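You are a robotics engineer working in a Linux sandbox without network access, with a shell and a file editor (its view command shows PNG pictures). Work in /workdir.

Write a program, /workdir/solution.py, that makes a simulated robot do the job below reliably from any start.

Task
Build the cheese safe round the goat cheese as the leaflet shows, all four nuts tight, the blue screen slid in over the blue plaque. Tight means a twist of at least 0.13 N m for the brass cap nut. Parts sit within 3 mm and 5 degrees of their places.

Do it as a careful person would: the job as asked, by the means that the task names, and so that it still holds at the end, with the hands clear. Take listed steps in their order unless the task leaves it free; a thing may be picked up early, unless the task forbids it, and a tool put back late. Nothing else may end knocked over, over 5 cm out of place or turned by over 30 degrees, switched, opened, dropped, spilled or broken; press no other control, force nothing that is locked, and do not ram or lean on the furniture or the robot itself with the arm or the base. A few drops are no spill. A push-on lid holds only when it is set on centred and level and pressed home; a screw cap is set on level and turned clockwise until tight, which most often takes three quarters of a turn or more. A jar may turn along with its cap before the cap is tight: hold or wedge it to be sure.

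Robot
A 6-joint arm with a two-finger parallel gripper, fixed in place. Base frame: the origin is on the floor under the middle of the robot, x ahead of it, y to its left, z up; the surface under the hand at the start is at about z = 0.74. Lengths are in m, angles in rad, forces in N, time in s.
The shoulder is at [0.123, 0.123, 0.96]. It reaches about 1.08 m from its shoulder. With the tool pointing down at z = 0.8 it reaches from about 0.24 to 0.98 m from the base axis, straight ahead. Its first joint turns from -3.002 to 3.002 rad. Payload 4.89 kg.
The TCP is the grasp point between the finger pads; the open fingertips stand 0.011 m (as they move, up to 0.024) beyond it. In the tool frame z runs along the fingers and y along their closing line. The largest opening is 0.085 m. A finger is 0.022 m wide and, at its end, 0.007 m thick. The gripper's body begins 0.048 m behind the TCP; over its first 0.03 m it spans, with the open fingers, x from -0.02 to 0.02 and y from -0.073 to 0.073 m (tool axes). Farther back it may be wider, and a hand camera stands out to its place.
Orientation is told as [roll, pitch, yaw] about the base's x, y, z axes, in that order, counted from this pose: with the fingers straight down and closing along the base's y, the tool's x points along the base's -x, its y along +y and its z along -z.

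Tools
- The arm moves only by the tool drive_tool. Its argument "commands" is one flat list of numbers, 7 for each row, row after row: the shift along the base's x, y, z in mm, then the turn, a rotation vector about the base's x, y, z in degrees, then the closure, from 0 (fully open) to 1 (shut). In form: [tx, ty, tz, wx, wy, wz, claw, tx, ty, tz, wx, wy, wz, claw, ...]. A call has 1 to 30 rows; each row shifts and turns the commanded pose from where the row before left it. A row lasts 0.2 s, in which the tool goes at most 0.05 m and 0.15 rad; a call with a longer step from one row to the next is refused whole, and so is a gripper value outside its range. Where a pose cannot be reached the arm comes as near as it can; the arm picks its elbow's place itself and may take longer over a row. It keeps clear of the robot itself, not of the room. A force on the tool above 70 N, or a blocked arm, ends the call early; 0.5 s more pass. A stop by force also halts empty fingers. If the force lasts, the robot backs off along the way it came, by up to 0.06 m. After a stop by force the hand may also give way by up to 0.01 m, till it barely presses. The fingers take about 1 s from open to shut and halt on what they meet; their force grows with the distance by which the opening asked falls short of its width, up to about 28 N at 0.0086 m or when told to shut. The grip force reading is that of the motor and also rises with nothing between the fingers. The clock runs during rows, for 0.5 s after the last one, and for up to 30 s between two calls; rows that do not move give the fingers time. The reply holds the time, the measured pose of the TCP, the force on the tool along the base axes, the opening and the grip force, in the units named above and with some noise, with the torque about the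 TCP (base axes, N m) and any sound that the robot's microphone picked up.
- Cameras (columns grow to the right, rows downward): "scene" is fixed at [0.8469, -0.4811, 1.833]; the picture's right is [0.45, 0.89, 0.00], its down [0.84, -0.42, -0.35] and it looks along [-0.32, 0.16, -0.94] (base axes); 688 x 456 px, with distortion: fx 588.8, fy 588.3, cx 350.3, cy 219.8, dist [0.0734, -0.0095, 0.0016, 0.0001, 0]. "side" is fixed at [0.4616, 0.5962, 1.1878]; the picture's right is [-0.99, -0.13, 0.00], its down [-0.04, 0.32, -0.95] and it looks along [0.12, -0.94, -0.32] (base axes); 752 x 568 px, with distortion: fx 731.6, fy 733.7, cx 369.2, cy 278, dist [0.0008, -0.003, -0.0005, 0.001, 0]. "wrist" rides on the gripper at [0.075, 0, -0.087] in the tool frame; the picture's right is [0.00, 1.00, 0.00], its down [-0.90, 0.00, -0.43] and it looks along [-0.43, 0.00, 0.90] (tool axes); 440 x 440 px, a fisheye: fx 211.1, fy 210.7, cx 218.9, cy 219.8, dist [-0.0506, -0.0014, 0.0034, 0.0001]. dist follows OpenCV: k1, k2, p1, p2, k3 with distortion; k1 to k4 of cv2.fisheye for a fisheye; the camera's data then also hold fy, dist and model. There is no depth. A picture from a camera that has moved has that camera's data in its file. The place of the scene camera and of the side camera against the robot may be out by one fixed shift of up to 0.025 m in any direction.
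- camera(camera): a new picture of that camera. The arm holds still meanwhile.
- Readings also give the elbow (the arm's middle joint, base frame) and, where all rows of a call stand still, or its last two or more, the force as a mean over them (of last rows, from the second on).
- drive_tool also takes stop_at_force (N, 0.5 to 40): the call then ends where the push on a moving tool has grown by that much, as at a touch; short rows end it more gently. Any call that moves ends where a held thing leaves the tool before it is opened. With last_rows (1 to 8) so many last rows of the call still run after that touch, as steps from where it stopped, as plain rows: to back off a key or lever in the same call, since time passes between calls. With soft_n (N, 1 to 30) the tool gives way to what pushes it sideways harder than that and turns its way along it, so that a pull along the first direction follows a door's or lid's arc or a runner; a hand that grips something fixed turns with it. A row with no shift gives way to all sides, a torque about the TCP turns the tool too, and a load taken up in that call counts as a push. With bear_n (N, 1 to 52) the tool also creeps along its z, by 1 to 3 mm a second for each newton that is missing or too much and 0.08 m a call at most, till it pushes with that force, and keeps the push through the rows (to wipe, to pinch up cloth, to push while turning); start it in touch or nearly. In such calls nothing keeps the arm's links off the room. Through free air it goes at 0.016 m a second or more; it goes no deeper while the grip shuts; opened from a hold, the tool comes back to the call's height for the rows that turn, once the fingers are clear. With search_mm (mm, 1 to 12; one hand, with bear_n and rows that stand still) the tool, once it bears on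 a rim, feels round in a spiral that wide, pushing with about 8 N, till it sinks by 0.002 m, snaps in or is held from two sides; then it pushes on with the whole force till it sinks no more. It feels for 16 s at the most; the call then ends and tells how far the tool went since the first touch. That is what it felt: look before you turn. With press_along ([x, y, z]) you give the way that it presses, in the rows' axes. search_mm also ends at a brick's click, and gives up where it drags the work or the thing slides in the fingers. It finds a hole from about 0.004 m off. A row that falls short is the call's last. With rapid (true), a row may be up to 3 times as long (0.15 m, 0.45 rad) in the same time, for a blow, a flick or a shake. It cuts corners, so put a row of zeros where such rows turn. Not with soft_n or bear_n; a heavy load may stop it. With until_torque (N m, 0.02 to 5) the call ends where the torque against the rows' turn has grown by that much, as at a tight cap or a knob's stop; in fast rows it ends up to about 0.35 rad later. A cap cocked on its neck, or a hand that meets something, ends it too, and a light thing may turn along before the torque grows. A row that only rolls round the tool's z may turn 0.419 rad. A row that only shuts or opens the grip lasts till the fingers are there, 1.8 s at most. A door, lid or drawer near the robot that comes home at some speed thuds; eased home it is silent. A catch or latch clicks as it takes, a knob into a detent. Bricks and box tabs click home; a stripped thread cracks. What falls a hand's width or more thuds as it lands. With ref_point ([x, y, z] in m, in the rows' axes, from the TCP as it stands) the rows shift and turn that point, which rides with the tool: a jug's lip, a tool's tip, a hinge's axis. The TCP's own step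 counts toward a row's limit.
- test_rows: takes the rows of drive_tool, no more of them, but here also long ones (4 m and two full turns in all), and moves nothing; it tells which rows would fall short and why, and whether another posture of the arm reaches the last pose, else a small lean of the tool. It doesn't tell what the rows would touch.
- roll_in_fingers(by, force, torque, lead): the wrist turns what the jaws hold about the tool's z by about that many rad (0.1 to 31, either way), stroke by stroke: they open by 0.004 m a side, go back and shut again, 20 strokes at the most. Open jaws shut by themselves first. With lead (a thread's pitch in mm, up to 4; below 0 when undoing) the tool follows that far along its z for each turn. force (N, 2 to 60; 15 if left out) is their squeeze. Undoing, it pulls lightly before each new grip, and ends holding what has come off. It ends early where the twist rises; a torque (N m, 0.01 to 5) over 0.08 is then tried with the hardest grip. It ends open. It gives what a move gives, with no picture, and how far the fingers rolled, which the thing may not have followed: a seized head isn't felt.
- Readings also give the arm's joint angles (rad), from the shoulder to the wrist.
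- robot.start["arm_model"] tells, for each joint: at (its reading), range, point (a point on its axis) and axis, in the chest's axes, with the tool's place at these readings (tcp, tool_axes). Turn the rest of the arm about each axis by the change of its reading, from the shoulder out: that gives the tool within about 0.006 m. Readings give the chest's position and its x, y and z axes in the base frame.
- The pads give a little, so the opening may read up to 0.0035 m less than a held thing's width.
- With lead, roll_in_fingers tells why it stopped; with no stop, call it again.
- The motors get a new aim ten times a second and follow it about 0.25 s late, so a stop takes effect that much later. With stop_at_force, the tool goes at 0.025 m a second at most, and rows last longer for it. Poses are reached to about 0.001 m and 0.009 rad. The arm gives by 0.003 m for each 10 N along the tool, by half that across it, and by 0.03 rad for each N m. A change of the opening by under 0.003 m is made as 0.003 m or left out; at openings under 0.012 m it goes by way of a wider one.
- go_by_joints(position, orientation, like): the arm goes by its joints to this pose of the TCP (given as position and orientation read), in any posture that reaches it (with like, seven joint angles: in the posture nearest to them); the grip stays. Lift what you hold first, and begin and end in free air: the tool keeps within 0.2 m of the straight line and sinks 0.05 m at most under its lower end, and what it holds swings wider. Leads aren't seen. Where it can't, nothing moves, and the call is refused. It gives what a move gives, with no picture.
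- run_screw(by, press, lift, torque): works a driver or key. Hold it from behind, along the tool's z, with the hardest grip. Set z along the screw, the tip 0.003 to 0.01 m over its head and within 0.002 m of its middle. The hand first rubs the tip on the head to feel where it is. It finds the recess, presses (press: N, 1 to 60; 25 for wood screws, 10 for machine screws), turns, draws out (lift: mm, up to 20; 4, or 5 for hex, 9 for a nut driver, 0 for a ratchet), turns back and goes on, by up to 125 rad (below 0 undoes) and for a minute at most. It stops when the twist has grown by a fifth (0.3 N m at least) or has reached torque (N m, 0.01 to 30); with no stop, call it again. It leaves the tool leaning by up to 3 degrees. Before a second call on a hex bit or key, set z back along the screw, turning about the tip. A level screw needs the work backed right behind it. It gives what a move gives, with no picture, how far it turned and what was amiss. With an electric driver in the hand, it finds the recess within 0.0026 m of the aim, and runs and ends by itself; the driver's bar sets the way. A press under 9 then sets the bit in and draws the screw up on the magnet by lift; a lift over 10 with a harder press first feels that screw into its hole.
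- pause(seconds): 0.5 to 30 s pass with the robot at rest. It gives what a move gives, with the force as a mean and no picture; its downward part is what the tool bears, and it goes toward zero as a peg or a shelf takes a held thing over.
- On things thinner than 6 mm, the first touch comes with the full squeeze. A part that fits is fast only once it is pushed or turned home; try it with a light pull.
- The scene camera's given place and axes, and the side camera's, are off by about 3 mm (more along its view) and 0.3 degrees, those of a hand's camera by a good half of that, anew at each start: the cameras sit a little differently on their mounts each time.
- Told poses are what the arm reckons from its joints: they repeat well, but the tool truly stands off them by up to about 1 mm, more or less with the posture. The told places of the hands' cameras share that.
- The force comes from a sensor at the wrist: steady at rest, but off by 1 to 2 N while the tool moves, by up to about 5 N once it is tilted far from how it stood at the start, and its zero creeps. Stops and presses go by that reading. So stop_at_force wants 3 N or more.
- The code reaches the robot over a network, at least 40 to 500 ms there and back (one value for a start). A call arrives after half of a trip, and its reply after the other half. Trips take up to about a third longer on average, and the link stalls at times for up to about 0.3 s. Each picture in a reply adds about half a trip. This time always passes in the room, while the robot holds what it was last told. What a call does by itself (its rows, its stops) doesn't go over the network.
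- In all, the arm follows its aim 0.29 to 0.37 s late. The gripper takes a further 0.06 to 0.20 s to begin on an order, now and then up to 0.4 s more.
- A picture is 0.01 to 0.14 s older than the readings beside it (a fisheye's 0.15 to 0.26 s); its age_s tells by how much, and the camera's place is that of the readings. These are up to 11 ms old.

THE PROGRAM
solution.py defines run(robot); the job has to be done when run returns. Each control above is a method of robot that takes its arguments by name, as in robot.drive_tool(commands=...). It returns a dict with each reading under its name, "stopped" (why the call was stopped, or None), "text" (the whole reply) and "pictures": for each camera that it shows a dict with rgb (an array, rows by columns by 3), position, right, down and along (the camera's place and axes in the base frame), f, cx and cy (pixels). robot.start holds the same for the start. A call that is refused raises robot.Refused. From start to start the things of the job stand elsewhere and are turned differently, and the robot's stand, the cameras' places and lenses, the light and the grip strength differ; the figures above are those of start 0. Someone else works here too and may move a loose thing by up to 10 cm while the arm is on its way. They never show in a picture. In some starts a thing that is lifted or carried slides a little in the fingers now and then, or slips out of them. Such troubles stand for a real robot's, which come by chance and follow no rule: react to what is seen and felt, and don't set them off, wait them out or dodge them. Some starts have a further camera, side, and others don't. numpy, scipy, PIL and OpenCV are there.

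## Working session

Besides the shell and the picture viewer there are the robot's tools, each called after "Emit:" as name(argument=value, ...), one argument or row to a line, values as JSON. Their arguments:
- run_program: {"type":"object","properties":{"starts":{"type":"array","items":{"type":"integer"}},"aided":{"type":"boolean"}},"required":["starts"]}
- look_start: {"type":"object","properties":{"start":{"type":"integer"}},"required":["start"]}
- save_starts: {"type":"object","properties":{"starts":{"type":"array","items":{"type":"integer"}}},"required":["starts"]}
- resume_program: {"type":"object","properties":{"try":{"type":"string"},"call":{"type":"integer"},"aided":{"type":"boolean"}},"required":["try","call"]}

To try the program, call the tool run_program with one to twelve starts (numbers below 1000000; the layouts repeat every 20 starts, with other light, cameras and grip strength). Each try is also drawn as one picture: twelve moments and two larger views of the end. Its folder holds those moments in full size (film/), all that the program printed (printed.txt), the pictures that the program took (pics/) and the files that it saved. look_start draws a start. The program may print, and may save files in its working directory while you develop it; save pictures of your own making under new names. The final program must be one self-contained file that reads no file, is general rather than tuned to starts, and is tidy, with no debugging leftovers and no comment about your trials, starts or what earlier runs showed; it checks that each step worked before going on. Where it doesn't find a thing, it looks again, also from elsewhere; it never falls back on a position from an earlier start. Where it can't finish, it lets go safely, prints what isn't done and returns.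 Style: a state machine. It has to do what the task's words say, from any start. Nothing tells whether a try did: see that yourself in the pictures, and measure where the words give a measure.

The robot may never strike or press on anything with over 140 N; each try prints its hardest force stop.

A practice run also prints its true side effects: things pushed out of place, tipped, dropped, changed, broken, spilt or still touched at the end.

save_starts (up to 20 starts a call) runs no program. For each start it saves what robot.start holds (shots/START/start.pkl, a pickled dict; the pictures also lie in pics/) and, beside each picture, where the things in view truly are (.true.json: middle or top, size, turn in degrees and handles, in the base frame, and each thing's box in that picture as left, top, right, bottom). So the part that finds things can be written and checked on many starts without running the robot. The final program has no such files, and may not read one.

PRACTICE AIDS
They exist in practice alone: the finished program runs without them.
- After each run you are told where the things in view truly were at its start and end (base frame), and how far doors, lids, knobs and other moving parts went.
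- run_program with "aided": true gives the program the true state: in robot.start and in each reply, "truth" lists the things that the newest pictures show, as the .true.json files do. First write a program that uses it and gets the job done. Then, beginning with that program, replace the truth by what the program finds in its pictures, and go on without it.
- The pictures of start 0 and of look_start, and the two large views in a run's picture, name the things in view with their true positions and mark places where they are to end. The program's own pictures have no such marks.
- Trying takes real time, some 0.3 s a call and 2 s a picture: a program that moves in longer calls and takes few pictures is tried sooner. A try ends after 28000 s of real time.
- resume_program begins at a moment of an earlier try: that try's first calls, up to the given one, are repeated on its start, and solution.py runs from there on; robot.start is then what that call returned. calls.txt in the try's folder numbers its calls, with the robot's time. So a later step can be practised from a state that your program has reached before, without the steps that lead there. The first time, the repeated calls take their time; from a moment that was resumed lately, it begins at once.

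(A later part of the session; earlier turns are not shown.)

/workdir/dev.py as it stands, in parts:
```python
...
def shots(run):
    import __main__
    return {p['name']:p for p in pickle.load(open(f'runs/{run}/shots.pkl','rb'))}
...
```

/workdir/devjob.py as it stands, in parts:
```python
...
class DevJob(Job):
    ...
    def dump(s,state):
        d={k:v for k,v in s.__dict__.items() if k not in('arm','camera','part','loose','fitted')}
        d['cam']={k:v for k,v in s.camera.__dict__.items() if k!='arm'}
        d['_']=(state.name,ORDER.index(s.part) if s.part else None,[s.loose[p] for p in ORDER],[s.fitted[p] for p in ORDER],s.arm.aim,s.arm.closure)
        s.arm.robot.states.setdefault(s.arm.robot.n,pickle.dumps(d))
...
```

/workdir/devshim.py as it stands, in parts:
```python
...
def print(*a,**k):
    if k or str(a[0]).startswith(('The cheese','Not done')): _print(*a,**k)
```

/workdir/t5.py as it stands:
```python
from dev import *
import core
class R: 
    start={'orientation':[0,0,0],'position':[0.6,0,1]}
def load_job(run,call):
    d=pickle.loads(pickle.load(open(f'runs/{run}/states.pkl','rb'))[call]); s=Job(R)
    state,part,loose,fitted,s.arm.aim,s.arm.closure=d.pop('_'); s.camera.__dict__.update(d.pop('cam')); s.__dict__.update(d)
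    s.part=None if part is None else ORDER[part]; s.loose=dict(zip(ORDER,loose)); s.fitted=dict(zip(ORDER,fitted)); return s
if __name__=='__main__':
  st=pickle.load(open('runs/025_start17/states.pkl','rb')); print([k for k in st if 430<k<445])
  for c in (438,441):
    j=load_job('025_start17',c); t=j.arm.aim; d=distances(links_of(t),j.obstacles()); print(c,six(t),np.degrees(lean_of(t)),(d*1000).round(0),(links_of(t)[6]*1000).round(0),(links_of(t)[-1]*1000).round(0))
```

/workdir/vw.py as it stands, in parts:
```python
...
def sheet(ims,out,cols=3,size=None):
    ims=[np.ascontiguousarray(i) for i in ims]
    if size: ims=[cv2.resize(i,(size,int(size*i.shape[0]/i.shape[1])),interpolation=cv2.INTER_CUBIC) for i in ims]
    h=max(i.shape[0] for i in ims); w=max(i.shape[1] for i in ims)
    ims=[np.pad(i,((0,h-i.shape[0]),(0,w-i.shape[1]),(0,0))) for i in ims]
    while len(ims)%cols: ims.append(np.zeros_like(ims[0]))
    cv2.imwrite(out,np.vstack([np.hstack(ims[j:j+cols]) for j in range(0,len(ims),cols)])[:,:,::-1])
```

Emit:
run_program(
  starts=[415,416,417,418,419,420,421,422,423,424],
  aided=true,
)

```text
start 415: the program ran to its end; ended at 260 s after 121 calls; force stops 0; side effects: none; picture: runs/054_start415/film.png
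truly, at the start (base frame, m): cheese safe base middle [0.36, -0.332, 0.817], turned 147.0 degrees; grooved post middle [0.487, -0.203, 0.802], turned -83.0 degrees; grooved post middle [0.619, -0.383, 0.802], turned -81.0 degrees; grooved post middle [0.433, -0.166, 0.802], turned -37.0 degrees; grooved post middle [0.723, -0.239, 0.802], turned 124.0 degrees; fly screen middle [0.54, -0.112, 0.805], turned -34.0 degrees; fly screen middle [0.561, -0.08, 0.805], turned -34.0 degrees; fly screen middle [0.582, -0.048, 0.805], turned -34.0 degrees; blue sliding screen middle [0.603, -0.017, 0.824], turned -34.0 degrees; slotted roof board middle [0.166, -0.519, 0.758], turned -115.0 degrees; dry goat cheese middle [0.123, -0.803, 0.756], turned -1.0 degrees; brass cap nut middle [0.048, -0.68, 0.751], turned 16.0 degrees; brass cap nut middle [0.495, -0.447, 0.751], turned -31.0 degrees; brass cap nut middle [-0.002, -0.654, 0.751], turned 123.0 degrees; brass cap nut middle [0.234, -0.797, 0.751], turned 115.0 degrees; screen holder middle [0.572, -0.064, 0.756], turned -124.0 degrees
truly, at the end (base frame, m): cheese safe base middle [0.36, -0.332, 0.817], turned 147.0 degrees; grooved post middle [0.337, -0.222, 0.816], turned -124.0 degrees; grooved post middle [0.518, -0.335, 0.767], turned -155.0 degrees; grooved post middle [0.249, -0.355, 0.816], turned -33.0 degrees; grooved post middle [0.237, -0.485, 0.764], turned 58.0 degrees; fly screen middle [0.54, -0.112, 0.805], turned -34.0 degrees; fly screen middle [0.561, -0.08, 0.805], turned -34.0 degrees; fly screen middle [0.582, -0.048, 0.805], turned -34.0 degrees; blue sliding screen middle [0.603, -0.017, 0.824], turned -34.0 degrees; slotted roof board middle [0.165, -0.519, 0.758], turned -115.0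 degrees; dry goat cheese middle [0.123, -0.803, 0.756], turned -1.0 degrees; brass cap nut middle [0.048, -0.68, 0.751], turned 16.0 degrees; brass cap nut middle [0.495, -0.447, 0.751], turned -31.0 degrees; brass cap nut middle [-0.002, -0.654, 0.751], turned 123.0 degrees; brass cap nut middle [0.234, -0.797, 0.751], turned 115.0 degrees; screen holder middle [0.572, -0.064, 0.756], turned -124.0 degrees

start 416: the program ran to its end; ended at 226 s after 124 calls; force stops 0; side effects: cs post2 was dropped, not set down; cs post0 was dropped, not set down; cs post3 was dropped, not set down; picture: runs/054_start416/film.png
truly, at the start (base frame, m): cheese safe base middle [0.457, -0.332, 0.817], turned -136.0 degrees; grooved post middle [0.659, -0.267, 0.802], turned -26.0 degrees; grooved post middle [0.677, 0.022, 0.802], turned 173.0 degrees; grooved post middle [0.282, -0.254, 0.802], turned -71.0 degrees; grooved post middle [0.644, -0.372, 0.802], turned 20.0 degrees; fly screen middle [0.724, -0.11, 0.805], turned -68.0 degrees; fly screen middle [0.759, -0.096, 0.805], turned -68.0 degrees; fly screen middle [0.794, -0.082, 0.805], turned -68.0 degrees; blue sliding screen middle [0.829, -0.067, 0.824], turned -68.0 degrees; slotted roof board middle [0.212, -0.448, 0.758], turned -127.0 degrees; dry goat cheese middle [0.109, -0.602, 0.756], turned 58.0 degrees; brass cap nut middle [0.389, -0.591, 0.751], turned -72.0 degrees; brass cap nut middle [0.589, -0.398, 0.751], turned -59.0 degrees; brass cap nut middle [0.58, -0.464, 0.751], turned 25.0 degrees; brass cap nut middle [0.509, -0.512, 0.751], turned 100.0 degrees
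truly, at the end (base frame, m): cheese safe base middle [0.457, -0.332, 0.817], turned -136.0 degrees; grooved post middle [0.471, -0.368, 0.773], turned 164.0 degrees; grooved post middle [0.57, -0.334, 0.816], turned 133.0 degrees; grooved post middle [0.528, -0.364, 0.82], turned -58.0 degrees; grooved post middle [0.499, -0.277, 0.773], turned 56.0 degrees; fly screen middle [0.724, -0.11, 0.805], turned -68.0 degrees; fly screen middle [0.759, -0.096, 0.805], turned -68.0 degrees; fly screen middle [0.794, -0.082, 0.805], turned -68.0 degrees; blue sliding screen middle [0.829, -0.067, 0.824], turned -68.0 degrees; slotted roof board middle [0.212, -0.448, 0.758], turned -127.0 degrees; dry goat cheese middle [0.109, -0.602, 0.756], turned 58.0 degrees; brass cap nut middle [0.389, -0.591, 0.751], turned -72.0 degrees; brass cap nut middle [0.589, -0.398, 0.751], turned -59.0 degrees; brass cap nut middle [0.58, -0.464, 0.751], turned 25.0 degrees; brass cap nut middle [0.509, -0.512, 0.751], turned 100.0 degrees; leaflet middle [0.637, -0.627, 0.873], turned -143.0 degrees

start 417: the program ran to its end; ended at 263 s after 140 calls; force stops 0; side effects: cs post3 was dropped, not set down; cs post0 was dropped, not set down; cs post2 was dropped, not set down; picture: runs/054_start417/film.png
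truly, at the start (base frame, m): cheese safe base middle [0.365, -0.371, 0.817], turned -126.0 degrees; grooved post middle [0.518, -0.491, 0.802], turned 21.0 degrees; grooved post middle [0.617, -0.379, 0.802], turned -128.0 degrees; grooved post middle [0.703, -0.359, 0.802], turned 43.0 degrees; grooved post middle [0.665, -0.428, 0.802], turned 91.0 degrees; fly screen middle [0.5, -0.184, 0.805], turned -43.0 degrees; fly screen middle [0.526, -0.156, 0.805], turned -43.0 degrees; fly screen middle [0.552, -0.129, 0.805], turned -43.0 degrees; blue sliding screen middle [0.578, -0.101, 0.824], turned -43.0 degrees; slotted roof board middle [0.125, -0.525, 0.758], turned -128.0 degrees; dry goat cheese middle [0.181, -0.735, 0.756], turned 9.0 degrees; brass cap nut middle [0.45, -0.557, 0.751], turned -63.0 degrees; brass cap nut middle [0.373, -0.67, 0.751], turned -30.0 degrees; brass cap nut middle [0.278, -0.651, 0.751], turned 124.0 degrees; brass cap nut middle [0.347, -0.581, 0.751], turned -56.0 degrees
truly, at the end (base frame, m): cheese safe base middle [0.365, -0.371, 0.817], turned -126.0 degrees; grooved post middle [0.305, -0.321, 0.773], turned -170.0 degrees; grooved post middle [0.347, -0.259, 0.816], turned -124.0 degrees; grooved post middle [0.321, -0.287, 0.85], turned 164.0 degrees; grooved post middle [0.41, -0.42, 0.82], turned 140.0 degrees; fly screen middle [0.5, -0.184, 0.805], turned -43.0 degrees; fly screen middle [0.526, -0.156, 0.805], turned -43.0 degrees; fly screen middle [0.552, -0.129, 0.805], turned -43.0 degrees; blue sliding screen middle [0.578, -0.101, 0.824], turned -43.0 degrees; slotted roof board middle [0.125, -0.525, 0.758], turned -128.0 degrees; dry goat cheese middle [0.181, -0.735, 0.756], turned 9.0 degrees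; brass cap nut middle [0.45, -0.557, 0.751], turned -63.0 degrees; brass cap nut middle [0.373, -0.67, 0.751], turned -30.0 degrees; brass cap nut middle [0.278, -0.651, 0.751], turned 124.0 degrees; brass cap nut middle [0.347, -0.581, 0.751], turned -56.0 degrees; screen holder middle [0.539, -0.142, 0.756], turned -133.0 degrees

start 418: the program ran to its end; ended at 227 s after 114 calls; force stops 0; side effects: none; picture: runs/054_start418/film.png
truly, at the start (base frame, m): cheese safe base middle [0.398, -0.386, 0.817], turned -136.0 degrees; grooved post middle [0.441, -0.178, 0.802], turned -117.0 degrees; grooved post middle [0.645, -0.466, 0.802], turned 76.0 degrees; grooved post middle [0.267, -0.312, 0.802], turned 118.0 degrees; grooved post middle [0.583, -0.419, 0.802], turned 73.0 degrees; fly screen middle [0.689, -0.288, 0.805], turned -11.0 degrees; fly screen middle [0.696, -0.25, 0.805], turned -11.0 degrees; fly screen middle [0.703, -0.213, 0.805], turned -11.0 degrees; blue sliding screen middle [0.71, -0.176, 0.824], turned -11.0 degrees; slotted roof board middle [0.202, -0.54, 0.758], turned -135.0 degrees; dry goat cheese middle [0.378, -0.673, 0.756], turned -63.0 degrees; brass cap nut middle [0.47, -0.25, 0.751], turned 157.0 degrees; brass cap nut middle [0.17, -0.749, 0.751], turned 131.0 degrees; brass cap nut middle [0.147, -0.667, 0.751], turned 43.0 degrees; brass cap nut middle [0.593, -0.486, 0.751], turned -129.0 degrees
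truly, at the end (base frame, m): cheese safe base middle [0.398, -0.386, 0.817], turned -136.0 degrees; grooved post middle [0.401, -0.273, 0.816], turned -135.0 degrees; grooved post middle [0.401, -0.346, 0.82], turned 134.0 degrees; grooved post middle [0.348, -0.33, 0.773], turned 136.0 degrees; grooved post middle [0.395, -0.499, 0.816], turned 43.0 degrees; fly screen middle [0.689, -0.288, 0.805], turned -11.0 degrees; fly screen middle [0.696, -0.25, 0.805], turned -11.0 degrees; fly screen middle [0.703, -0.213, 0.805], turned -11.0 degrees; blue sliding screen middle [0.71, -0.176, 0.824], turned -11.0 degrees; slotted roof board middle [0.202, -0.54, 0.758], turned -135.0 degrees; dry goat cheese middle [0.378, -0.673, 0.756], turned -63.0 degrees; brass cap nut middle [0.47, -0.25, 0.751], turned 157.0 degrees; brass cap nut middle [0.17, -0.749, 0.751], turned 131.0 degrees; brass cap nut middle [0.147, -0.667, 0.751], turned 43.0 degrees; brass cap nut middle [0.593, -0.486, 0.751], turned -129.0 degrees

start 419: the program ran to its end; ended at 258 s after 127 calls; force stops 0; side effects: none; picture: runs/054_start419/film.png
truly, at the start (base frame, m): cheese safe base middle [0.525, -0.395, 0.817], turned -27.0 degrees; grooved post middle [0.736, -0.36, 0.802], turned 19.0 degrees; grooved post middle [0.399, -0.273, 0.802], turned 163.0 degrees; grooved post middle [0.588, -0.142, 0.802], turned -49.0 degrees; grooved post middle [0.636, -0.177, 0.802], turned 7.0 degrees; fly screen middle [0.783, -0.204, 0.805], turned -26.0 degrees; fly screen middle [0.8, -0.17, 0.805], turned -26.0 degrees; fly screen middle [0.816, -0.136, 0.805], turned -26.0 degrees; blue sliding screen middle [0.833, -0.102, 0.824], turned -26.0 degrees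; slotted roof board middle [0.267, -0.499, 0.758], turned 135.0 degrees; dry goat cheese middle [0.182, -0.647, 0.756], turned 148.0 degrees; brass cap nut middle [0.275, -0.72, 0.751], turned 108.0 degrees; brass cap nut middle [0.467, -0.569, 0.751], turned -54.0 degrees; brass cap nut middle [0.252, -0.777, 0.751], turned 94.0 degrees; brass cap nut middle [0.389, -0.645, 0.751], turned -177.0 degrees; screen holder middle [0.808, -0.153, 0.756], turned -116.0 degrees
truly, at the end (base frame, m): cheese safe base middle [0.525, -0.395, 0.817], turned -27.0 degrees; grooved post middle [0.438, -0.492, 0.768], turned -117.0 degrees; grooved post middle [0.541, -0.199, 0.755], turned 104.0 degrees; grooved post middle [0.49, -0.287, 0.816], turned -117.0 degrees; grooved post middle [0.417, -0.429, 0.816], turned -27.0 degrees; fly screen middle [0.783, -0.204, 0.805], turned -26.0 degrees; fly screen middle [0.8, -0.17, 0.805], turned -26.0 degrees; fly screen middle [0.816, -0.136, 0.805], turned -26.0 degrees; blue sliding screen middle [0.833, -0.102, 0.824], turned -26.0 degrees; slotted roof board middle [0.267, -0.499, 0.758], turned 135.0 degrees; dry goat cheese middle [0.182, -0.647, 0.756], turned 148.0 degrees; brass cap nut middle [0.275, -0.72, 0.751], turned 108.0 degrees; brass cap nut middle [0.467, -0.569, 0.751], turned -54.0 degrees; brass cap nut middle [0.252, -0.777, 0.751], turned 94.0 degrees; brass cap nut middle [0.389, -0.645, 0.751], turned -177.0 degrees; leaflet middle [0.64, -0.642, 0.873], turned -136.0 degrees

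start 420: the program ran to its end; ended at 281 s after 139 calls; force stops 0; side effects: none; picture: runs/054_start420/film.png
truly, at the start (base frame, m): cheese safe base middle [0.534, -0.334, 0.817], turned -126.0 degrees; grooved post middle [0.751, -0.394, 0.802], turned 8.0 degrees; grooved post middle [0.63, -0.18, 0.802], turned -70.0 degrees; grooved post middle [0.849, -0.318, 0.802], turned -121.0 degrees; grooved post middle [0.698, -0.185, 0.802], turned 131.0 degrees; fly screen middle [0.765, -0.085, 0.805], turned -33.0 degrees; fly screen middle [0.785, -0.053, 0.805], turned -33.0 degrees; fly screen middle [0.806, -0.021, 0.805], turned -33.0 degrees; blue sliding screen middle [0.827, 0.011, 0.824], turned -33.0 degrees; slotted roof board middle [0.38, -0.537, 0.758], turned -136.0 degrees; dry goat cheese middle [0.417, -0.797, 0.756], turned 143.0 degrees; brass cap nut middle [0.264, -0.693, 0.751], turned -140.0 degrees; brass cap nut middle [0.719, -0.459, 0.751], turned 135.0 degrees; brass cap nut middle [0.179, -0.54, 0.751], turned 160.0 degrees; brass cap nut middle [0.604, -0.558, 0.751], turned -9.0 degrees; screen holder middle [0.796, -0.037, 0.756], turned -123.0 degrees
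truly, at the end (base frame, m): cheese safe base middle [0.534, -0.334, 0.817], turned -126.0 degrees; grooved post middle [0.683, -0.51, 0.755], turned 115.0 degrees; grooved post middle [0.517, -0.222, 0.816], turned -127.0 degrees; grooved post middle [0.45, -0.353, 0.773], turned 159.0 degrees; grooved post middle [0.551, -0.446, 0.816], turned 53.0 degrees; fly screen middle [0.765, -0.085, 0.805], turned -33.0 degrees; fly screen middle [0.785, -0.053, 0.805], turned -33.0 degrees; fly screen middle [0.806, -0.021, 0.805], turned -33.0 degrees; blue sliding screen middle [0.827, 0.011, 0.824], turned -33.0 degrees; slotted roof board middle [0.38, -0.537, 0.758], turned -136.0 degrees; dry goat cheese middle [0.417, -0.797, 0.756], turned 143.0 degrees; brass cap nut middle [0.264, -0.693, 0.751], turned -140.0 degrees; brass cap nut middle [0.719, -0.459, 0.751], turned 135.0 degrees; brass cap nut middle [0.179, -0.54, 0.751], turned 160.0 degrees; brass cap nut middle [0.604, -0.558, 0.751], turned -9.0 degrees

start 421: the program ran to its end; ended at 307 s after 146 calls; force stops 0; side effects: none; picture: runs/054_start421/film.png
truly, at the start (base frame, m): cheese safe base middle [0.349, -0.443, 0.817], turned 46.0 degrees; grooved post middle [0.51, -0.504, 0.802], turned 166.0 degrees; grooved post middle [0.552, -0.371, 0.802], turned -170.0 degrees; grooved post middle [0.464, -0.355, 0.802], turned -139.0 degrees; grooved post middle [0.528, -0.427, 0.802], turned -55.0 degrees; fly screen middle [0.664, -0.262, 0.805], turned -38.0 degrees; fly screen middle [0.687, -0.232, 0.805], turned -38.0 degrees; fly screen middle [0.711, -0.202, 0.805], turned -38.0 degrees; blue sliding screen middle [0.734, -0.172, 0.824], turned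 -38.0 degrees; slotted roof board middle [0.212, -0.676, 0.758], turned -140.0 degrees; dry goat cheese middle [0.101, -0.803, 0.756], turned 118.0 degrees; brass cap nut middle [0.452, -0.566, 0.751], turned -47.0 degrees; brass cap nut middle [0.481, -0.593, 0.751], turned -178.0 degrees; brass cap nut middle [0.378, -0.858, 0.751], turned -69.0 degrees; brass cap nut middle [0.048, -0.635, 0.751], turned 114.0 degrees
truly, at the end (base frame, m): cheese safe base middle [0.351, -0.442, 0.817], turned 46.0 degrees; grooved post middle [0.316, -0.377, 0.773], turned 59.0 degrees; grooved post middle [0.464, -0.44, 0.816], turned 136.0 degrees; grooved post middle [0.348, -0.329, 0.816], turned -134.0 degrees; grooved post middle [0.49, -0.373, 0.766], turned -134.0 degrees; fly screen middle [0.664, -0.262, 0.805], turned -38.0 degrees; fly screen middle [0.687, -0.232, 0.805], turned -38.0 degrees; fly screen middle [0.711, -0.202, 0.805], turned -38.0 degrees; blue sliding screen middle [0.734, -0.172, 0.824], turned -38.0 degrees; slotted roof board middle [0.212, -0.676, 0.758], turned -140.0 degrees; dry goat cheese middle [0.101, -0.803, 0.756], turned 118.0 degrees; brass cap nut middle [0.452, -0.566, 0.751], turned -47.0 degrees; brass cap nut middle [0.481, -0.593, 0.751], turned -178.0 degrees; brass cap nut middle [0.378, -0.858, 0.751], turned -69.0 degrees; brass cap nut middle [0.048, -0.635, 0.751], turned 114.0 degrees; leaflet middle [0.63, -0.717, 0.873], turned -141.0 degrees

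start 422: the program ran to its end; ended at 254 s after 120 calls; force stops 0; side effects: none; picture: runs/054_start422/film.png
truly, at the start (base frame, m): cheese safe base middle [0.448, -0.315, 0.817], turned -38.0 degrees; grooved post middle [0.647, -0.507, 0.802], turned 162.0 degrees; grooved post middle [0.619, -0.213, 0.802], turned 159.0 degrees; grooved post middle [0.671, -0.444, 0.802], turned 56.0 degrees; grooved post middle [0.516, -0.159, 0.802], turned 50.0 degrees; fly screen middle [0.696, -0.154, 0.805], turned -31.0 degrees; fly screen middle [0.716, -0.121, 0.805], turned -31.0 degrees; fly screen middle [0.735, -0.088, 0.805], turned -31.0 degrees; blue sliding screen middle [0.755, -0.056, 0.824], turned -31.0 degrees; slotted roof board middle [0.258, -0.547, 0.758], turned -120.0 degrees; dry goat cheese middle [0.134, -0.705, 0.756], turned 38.0 degrees; brass cap nut middle [0.397, -0.733, 0.751], turned -51.0 degrees; brass cap nut middle [0.5, -0.529, 0.751], turned -57.0 degrees; brass cap nut middle [0.083, -0.634, 0.751], turned -117.0 degrees; brass cap nut middle [0.512, -0.64, 0.751], turned 55.0 degrees; screen holder middle [0.726, -0.105, 0.756], turned -121.0 degrees
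truly, at the end (base frame, m): cheese safe base middle [0.449, -0.315, 0.817], turned -37.0 degrees; grooved post middle [0.647, -0.507, 0.802], turned 162.0 degrees; grooved post middle [0.586, -0.191, 0.755], turned 141.0 degrees; grooved post middle [0.296, -0.396, 0.755], turned 54.0 degrees; grooved post middle [0.464, -0.427, 0.816], turned 53.0 degrees; fly screen middle [0.697, -0.153, 0.805], turned -31.0 degrees; fly screen middle [0.716, -0.12, 0.805], turned -31.0 degrees; fly screen middle [0.736, -0.088, 0.805], turned -31.0 degrees; blue sliding screen middle [0.755, -0.055, 0.824], turned -31.0 degrees; slotted roof board middle [0.256, -0.548, 0.758], turned -119.0 degrees; dry goat cheese middle [0.134, -0.705, 0.756], turned 38.0 degrees; brass cap nut middle [0.397, -0.733, 0.751], turned -51.0 degrees; brass cap nut middle [0.5, -0.529, 0.751], turned -57.0 degrees; brass cap nut middle [0.083, -0.634, 0.751], turned -117.0 degrees; brass cap nut middle [0.512, -0.64, 0.751], turned 55.0 degrees; leaflet middle [0.693, -0.68, 0.873], turned -131.0 degrees

start 423: the program ran to its end; ended at 238 s after 123 calls; force stops 0; side effects: none; picture: runs/054_start423/film.png
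truly, at the start (base frame, m): cheese safe base middle [0.481, -0.003, 0.817], turned -93.0 degrees; grooved post middle [0.673, -0.045, 0.802], turned 141.0 degrees; grooved post middle [0.555, 0.239, 0.802], turned -99.0 degrees; grooved post middle [0.522, 0.173, 0.802], turned -6.0 degrees; grooved post middle [0.696, 0.372, 0.802], turned -70.0 degrees; fly screen middle [0.457, 0.301, 0.805], turned 2.0 degrees; fly screen middle [0.456, 0.339, 0.805], turned 2.0 degrees; fly screen middle [0.455, 0.377, 0.805], turned 2.0 degrees; blue sliding screen middle [0.454, 0.415, 0.824], turned 2.0 degrees; slotted roof board middle [0.406, -0.256, 0.758], turned -179.0 degrees; dry goat cheese middle [0.482, -0.462, 0.756], turned -138.0 degrees; brass cap nut middle [0.613, -0.363, 0.751], turned 114.0 degrees; brass cap nut middle [0.631, -0.095, 0.751], turned -140.0 degrees; brass cap nut middle [0.597, -0.234, 0.751], turned -81.0 degrees; brass cap nut middle [0.671, -0.518, 0.751], turned 127.0 degrees
truly, at the end (base frame, m): cheese safe base middle [0.481, -0.003, 0.817], turned -93.0 degrees; grooved post middle [0.673, -0.045, 0.802], turned 141.0 degrees; grooved post middle [0.565, 0.072, 0.816], turned 177.0 degrees; grooved post middle [0.468, 0.171, 0.755], turned 44.0 degrees; grooved post middle [0.484, 0.085, 0.82], turned -98.0 degrees; fly screen middle [0.457, 0.301, 0.805], turned 2.0 degrees; fly screen middle [0.456, 0.339, 0.805], turned 2.0 degrees; fly screen middle [0.455, 0.377, 0.805], turned 2.0 degrees; blue sliding screen middle [0.454, 0.415, 0.824], turned 2.0 degrees; slotted roof board middle [0.406, -0.256, 0.758], turned -179.0 degrees; dry goat cheese middle [0.482, -0.462, 0.756], turned -138.0 degrees; brass cap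 nut middle [0.613, -0.363, 0.751], turned 114.0 degrees; brass cap nut middle [0.631, -0.095, 0.751], turned -140.0 degrees; brass cap nut middle [0.597, -0.234, 0.751], turned -81.0 degrees; brass cap nut middle [0.671, -0.518, 0.751], turned 127.0 degrees

start 424: the program ran to its end; ended at 307 s after 133 calls; force stops 0; side effects: none; picture: runs/054_start424/film.png
truly, at the start (base frame, m): cheese safe base middle [0.428, -0.361, 0.817], turned 47.0 degrees; grooved post middle [0.533, -0.243, 0.802], turned -144.0 degrees; grooved post middle [0.867, -0.093, 0.802], turned 104.0 degrees; grooved post middle [0.71, -0.386, 0.802], turned -96.0 degrees; grooved post middle [0.549, -0.501, 0.802], turned -4.0 degrees; fly screen middle [0.598, -0.168, 0.805], turned -36.0 degrees; fly screen middle [0.62, -0.137, 0.805], turned -36.0 degrees; fly screen middle [0.642, -0.106, 0.805], turned -36.0 degrees; blue sliding screen middle [0.665, -0.075, 0.824], turned -36.0 degrees; slotted roof board middle [0.201, -0.518, 0.758], turned -137.0 degrees; dry goat cheese middle [0.272, -0.695, 0.756], turned -97.0 degrees; brass cap nut middle [0.389, -0.535, 0.751], turned 19.0 degrees; brass cap nut middle [0.479, -0.525, 0.751], turned -46.0 degrees; brass cap nut middle [0.489, -0.601, 0.751], turned 146.0 degrees; brass cap nut middle [0.098, -0.755, 0.751], turned 131.0 degrees; screen holder middle [0.631, -0.121, 0.756], turned -126.0 degrees
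truly, at the end (base frame, m): cheese safe base middle [0.424, -0.362, 0.817], turned 46.0 degrees; grooved post middle [0.421, -0.248, 0.816], turned -134.0 degrees; grooved post middle [0.501, -0.346, 0.82], turned 48.0 degrees; grooved post middle [0.311, -0.364, 0.816], turned -43.0 degrees; grooved post middle [0.413, -0.37, 0.773], turned 111.0 degrees; fly screen middle [0.598, -0.168, 0.805], turned -36.0 degrees; fly screen middle [0.62, -0.137, 0.805], turned -36.0 degrees; fly screen middle [0.642, -0.106, 0.805], turned -36.0 degrees; blue sliding screen middle [0.665, -0.075, 0.824], turned -36.0 degrees; slotted roof board middle [0.201, -0.518, 0.758], turned -137.0 degrees; dry goat cheese middle [0.272, -0.695, 0.756], turned -97.0 degrees; brass cap nut middle [0.389, -0.535, 0.751], turned 19.0 degrees; brass cap nut middle [0.479, -0.525, 0.751], turned -46.0 degrees; brass cap nut middle [0.489, -0.601, 0.751], turned 146.0 degrees; brass cap nut middle [0.098, -0.755, 0.751], turned 131.0 degrees; leaflet middle [0.596, -0.691, 0.873], turned -133.0 degrees
```

```bash
cd /workdir; for d in $(ls runs | grep '^054'); do echo "$d "; grep "NOTE posts" runs/$d/log.txt | tail -1; done
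```

```text
054_start415 
   NOTE posts [([-133.0, -85.0, 27.0], 100), ([20.0, 195.0, 24.0], 90)]
054_start416 
   NOTE posts [([14.0, 35.0, 33.0], 90), ([-30.0, 72.0, 80.0], 0), ([-69.0, -11.0, 33.0], 90)]
054_start417 
   NOTE posts [([-6.0, -78.0, 34.0], 90), ([-43.0, -85.0, 111.0], 10), ([13.0, 65.0, 81.0], 0)]
054_start418 
   NOTE posts [([-30.0, -27.0, 80.0], 0), ([-3.0, -75.0, 33.0], 90)]
054_start419 
   NOTE posts [([-32.0, -126.0, 29.0], 102), ([-75.0, 182.0, 16.0], 90)]
054_start420 
   NOTE posts [([53.0, 224.0, 17.0], 90), ([65.0, -56.0, 35.0], 90)]
054_start421 
   NOTE posts [([22.0, 70.0, 34.0], 90), ([146.0, -53.0, 27.0], 100)]
054_start422 
   NOTE posts [([33.0, 182.0, 16.0], 90), ([-71.0, -157.0, 16.0], 90)]
054_start423 
   NOTE posts [([-173.0, -23.0, 15.0], 90), ([-88.0, -2.0, 80.0], 0)]
054_start424 
   NOTE posts [([64.0, -44.0, 78.0], 0), ([-14.0, 3.0, 31.0], 90)]
```

```bash
cd /workdir && cat > t46.py <<'EOF'
from t5 import *
import glob,collections
cases=[]
for r in sorted(glob.glob('runs/05[0124]*')):
    S=shots(r[5:]); G=collections.defaultdict(list)
    for p in S.values():
        if p['tag'] in('DATA','DATA1','DATA2','DATA3') and 'tool' in p: G[p['tag']].append(p)
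    for t,ps in G.items():
        if r[5:8] in('050','051') and t!='DATA': continue
        base=ps[-1]['base']; T=[]
        for p in ps:
            for x in p['read']['truth']:
                if x['name']=='grooved post' and not any(np.linalg.norm(np.subtract(x['centre'],y['centre']))<0.003 for y in T): T.append(x)
        cases.append((r[5:],t,ps,T))
pickle.dump(cases,open('posts.pkl','wb')); print(len(cases))
print(cases[-1][3][-1]); print(cases[-1][2][0].keys())
sel=[c for c in cases if (c[0][-3:],c[1]) in {('400','DATA'),('414','DATA2'),('415','DATA2'),('420','DATA2'),('421','DATA2'),('418','DATA2')}]
sheet([np.ascontiguousarray(c[2][k]['rgb']) for c in sel for k in (0,2)],'v/a.png',4,400)
EOF
python3 t46.py
```

```text
39
{'name': 'grooved post', 'centre': [0.413, -0.37, 0.773], 'size': [0.03, 0.03, 0.124], 'yaw': 111.0, 'tilt': 90, 'foot_top_z': [0.758, 0.788]}
dict_keys(['position', 'right', 'down', 'along', 'f', 'cx', 'cy', 'fy', 'dist', 'model', 'age_s', 'rgb', 'name', 'tag', 'read', 'width', 'last', 'tool', 'mount', 'white', 'gripped', 'base', 'held', 'where', 'seat', 'aim', 'part', 'floor', 'fitted', 'loose', 'rack', 'leaflet'])
```

View /workdir/v/a.png

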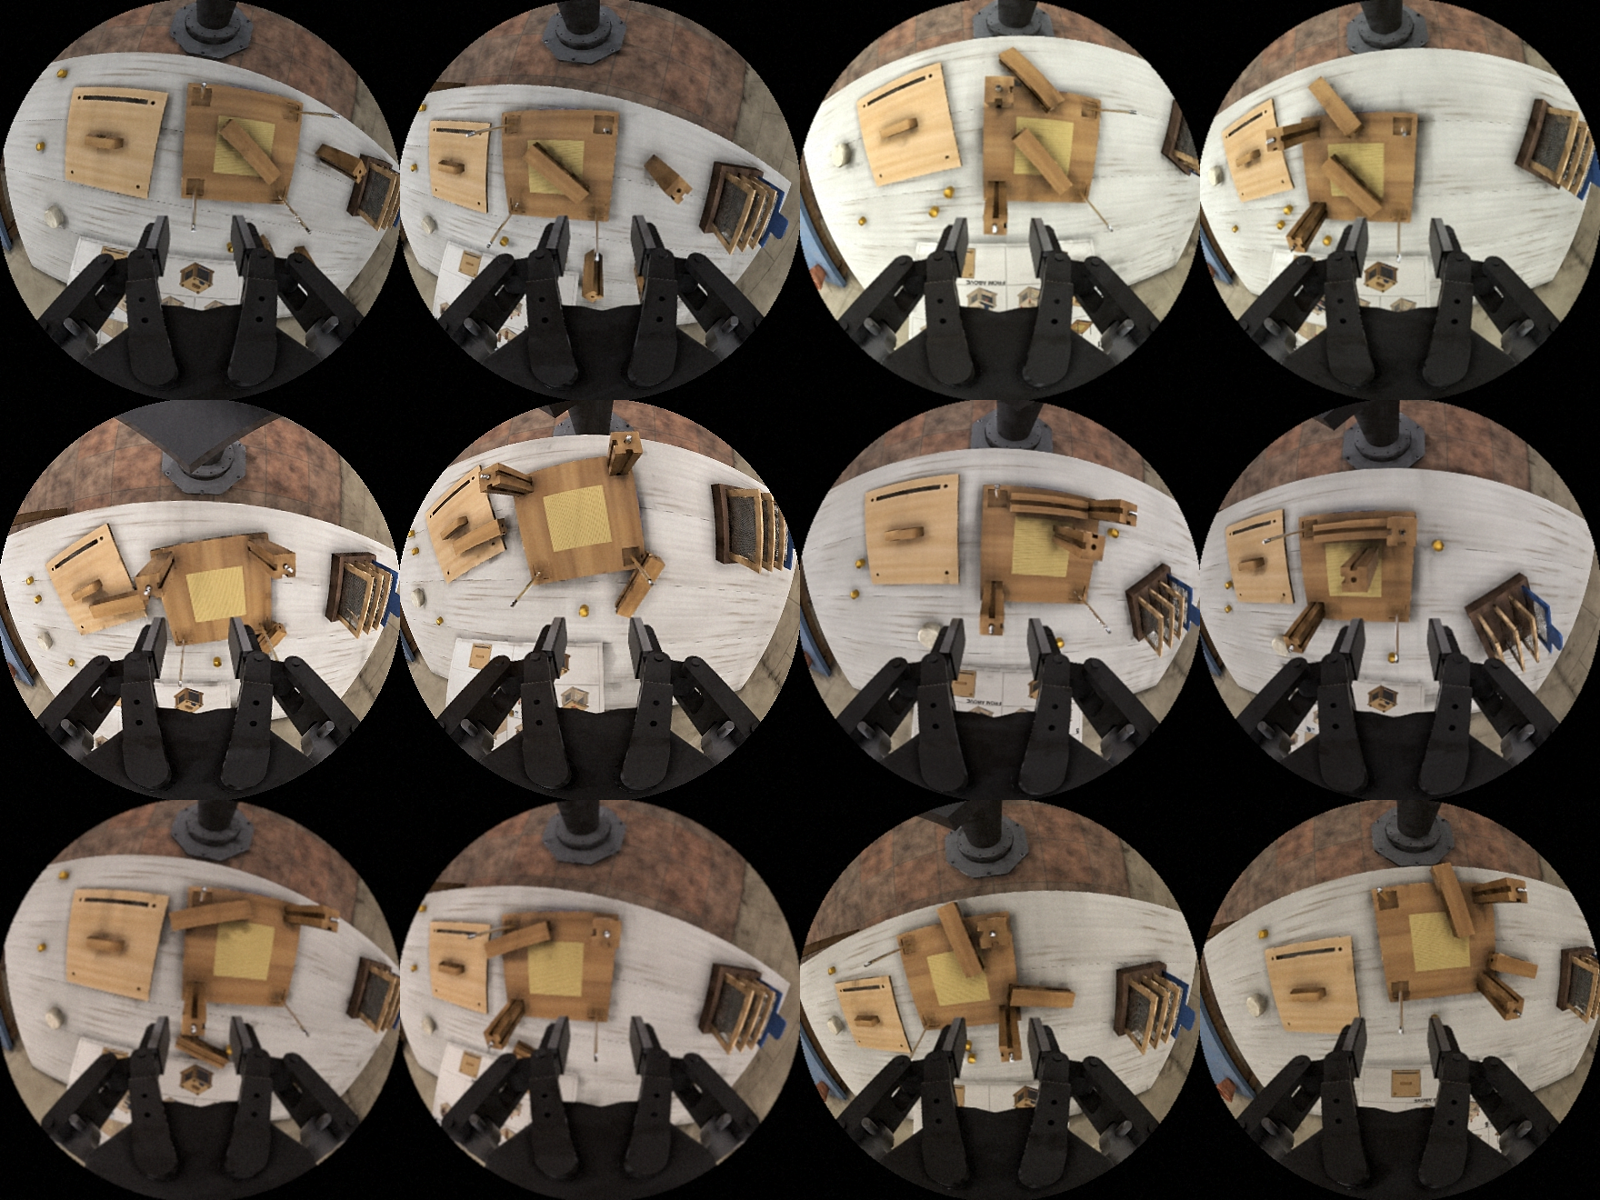

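```bash
cd /workdir && cat src/10_geometry.py | sed -n 1,208p
```

```text
import contextlib
import copy
import enum
import functools
import itertools

import cv2
import numpy as np
from scipy import ndimage, sparse
from scipy.spatial import ConvexHull
from scipy.spatial.transform import Rotation

MM = 0.001
DEG = np.pi / 180
QUARTER = np.pi / 2
UP = np.array([0.0, 0.0, 1.0])


# ---------------------------------------------------------------- rigid poses (4 x 4)

def pose(place=(0, 0, 0), turn=(0, 0, 0)):
    """The pose with this origin and this rotation vector."""
    matrix = np.eye(4)
    matrix[:3, :3] = cv2.Rodrigues(np.array(turn, float))[0]
    matrix[:3, 3] = place
    return matrix


def level(x, y, z, yaw=0.0):
    return pose((x, y, z), (0, 0, yaw))


def inverse(matrix):
    result = np.eye(4)
    result[:3, :3] = matrix[:3, :3].T
    result[:3, 3] = -matrix[:3, :3].T @ matrix[:3, 3]
    return result


def carry(matrix, points):
    return np.asarray(points, float) @ matrix[:3, :3].T + matrix[:3, 3]


def shifted(matrix, by):
    return pose(by) @ matrix


def turn_of(matrix):
    return Rotation.from_matrix(matrix[:3, :3]).as_rotvec()


def yaw_of(matrix):
    """The heading of a pose's y axis less a quarter turn; holds for the tool pointing down too."""
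    return np.arctan2(-matrix[0, 1], matrix[1, 1])


def tilt_of(matrix):
    return np.arccos(np.clip(matrix[2, 2], -1, 1))


def is_upright(matrix):
    return tilt_of(matrix) < 5 * DEG


def wrap(angle, period=2 * np.pi):
    return (angle + period / 2) % period - period / 2


def bearing(place):
    return np.arctan2(place[1], place[0])


def heading(angle):
    return np.array([np.cos(angle), np.sin(angle), 0.0])


def unit(vectors):
    return vectors / (np.linalg.norm(vectors, axis=-1, keepdims=True) + 1e-12)


def apart(a, b):
    """The distance of two poses in plan view."""
    return np.linalg.norm(a[:2, 3] - b[:2, 3])


DOWN = pose(turn=(0, np.pi, 0))


def tool_down(place, yaw):
    return level(*place, yaw) @ DOWN


# ---------------------------------------------------------------- shapes

class Solid:
    """A convex body: its bounding planes and its edges."""

    def __init__(self, points):
        self.points = np.asarray(points, float)
        hull = ConvexHull(self.points)
        self.planes, face = np.unique(np.round(hull.equations, 7) + 0.0, axis=0, return_inverse=True)
        face = face.ravel()
        ends, sides = [], []
        for i, j in itertools.product(range(len(face)), range(3)):
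            other = hull.neighbors[i, j]
            if other > i and face[i] != face[other]:
                ends.append(self.points[np.delete(hull.simplices[i], j)])
                sides.append((face[i], face[other]))
        self.ends, self.sides = np.array(ends), np.array(sides)

    def outline(self, eye):
        """The edges that bound the body as seen from the eye."""
        front = self.planes[:, :3] @ eye + self.planes[:, 3] > 0
        return self.ends[front[self.sides[:, 0]] != front[self.sides[:, 1]]]

    def hides(self, eye, points, grow=0.0):
        """Which of the lines from the eye to these points pass through the body."""
        start = self.planes[:, :3] @ eye + self.planes[:, 3] - grow
        slope = (points - eye) @ self.planes[:, :3].T
        cut = -start / np.where(np.abs(slope) < 1e-12, 1e-12, slope)
        enter = np.where(slope < 0, cut, 0).max(axis=1)
        leave = np.where(slope >= 0, cut, 1).min(axis=1)
        return enter < np.minimum(leave, 1)

    def distance(self, points):
        """A lower bound of the points' distances from the body, negative inside."""
        return (points @ self.planes[:, :3].T + self.planes[:, 3]).max(axis=1)


def box(xs, ys, zs):
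    """A box between these limits, in mm."""
    return Solid(np.array(list(itertools.product(xs, ys, zs))) * MM)


def prism(half, outline):
    """A body of (y, z) corners that reaches this far to either side along x, in mm."""
    return Solid(np.array([(x, y, z) for x in (-half, half) for y, z in outline]) * MM)


def turned(*rings, corners=16):
    """A body of revolution from (radius, height) pairs, in mm."""
    angles = np.arange(corners) * 2 * np.pi / corners
    return Solid(np.array([(r * np.cos(a), r * np.sin(a), z) for r, z in rings for a in angles]) * MM)


def polygon(corners, z, contrast):
    """Edges round a level patch whose corners run anticlockwise, in mm."""
    points = np.array([(x, y, z) for x, y in corners]) * MM
    return [(a, b, contrast) for a, b in zip(points, np.roll(points, -1, axis=0))]


def rectangle(x, y, half_x, half_y, z, contrast):
    signs = ((-1, -1), (1, -1), (1, 1), (-1, 1))
    return polygon([(x + i * half_x, y + j * half_y) for i, j in signs], z, contrast)


def circle(x, y, radius, z, contrast):
    angles = np.arange(12) * np.pi / 6
    return polygon(zip(x + 1.03 * radius * np.cos(angles), y + 1.03 * radius * np.sin(angles)), z, contrast)


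class Shape:
    """Convex bodies, the contrast of their outline from some height (mm) up, and further edges on their top faces."""

    def __init__(self, solids, contrast=None, marks=(), outline_from=-1):
        self.solids, self.contrast, self.marks, self.outline_from = solids, contrast, list(marks), outline_from * MM
        self.points = np.vstack([solid.points for solid in solids])
        self.middle = (self.points.min(axis=0) + self.points.max(axis=0)) / 2
        self.radius = np.linalg.norm(self.points - self.middle, axis=1).max()

    def wire(self):
        """Points along all edges."""
        return np.vstack([np.linspace(a, b, int(np.linalg.norm(b - a) / (7 * MM)) + 2) for solid in self.solids for a, b in solid.ends])


def distances(points, things):
    """Lower bounds of the points' distances from the nearest of these (shape, pose) pairs."""
    return np.min([solid.distance(carry(inverse(where), points)) for shape, where in things for solid in shape.solids], axis=0)


def gap(thing, others, enough=0.03):
    """The least distance from a (shape, pose) to any of the others, as far as it is under enough."""
    least = enough
    for other in others:
        if np.linalg.norm(carry(thing[1], thing[0].middle) - carry(other[1], other[0].middle)) < thing[0].radius + other[0].radius + least:
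            for (shape, where), (against, there) in ((thing, other), (other, thing)):
                points = carry(inverse(there) @ where, shape.wire)
                points = points[np.linalg.norm(points - against.middle, axis=1) < against.radius + enough]
                if len(points):
                    least = min(least, *(solid.distance(points).min() for solid in against.solids))
    return least


# ---------------------------------------------------------------- ways over a grid

def cheapest_ways(costs, starts):
    """For each cell of a grid over x, y and heading, the cost of the cheapest way to it and the cell before it on that way.

    The heading wraps round, and changes only along with the place.
    """
    cells = np.arange(costs.size).reshape(costs.shape)
    steps = [step for step in itertools.product((-1, 0, 1), repeat=3) if any(step[:2])]
    targets = np.column_stack([np.roll(cells, step, (0, 1, 2)).ravel() for step in steps])
    weights = costs.ravel()[targets] * np.linalg.norm(steps, axis=1)
    weights[cells[0].ravel()] = weights[cells[:, -1].ravel()] = np.inf
    graph = sparse.csr_matrix((weights.ravel(), targets.ravel(), np.arange(costs.size + 1) * len(steps)))
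    return sparse.csgraph.dijkstra(graph, indices=starts, return_predecessors=True, min_only=True)[:2]
```

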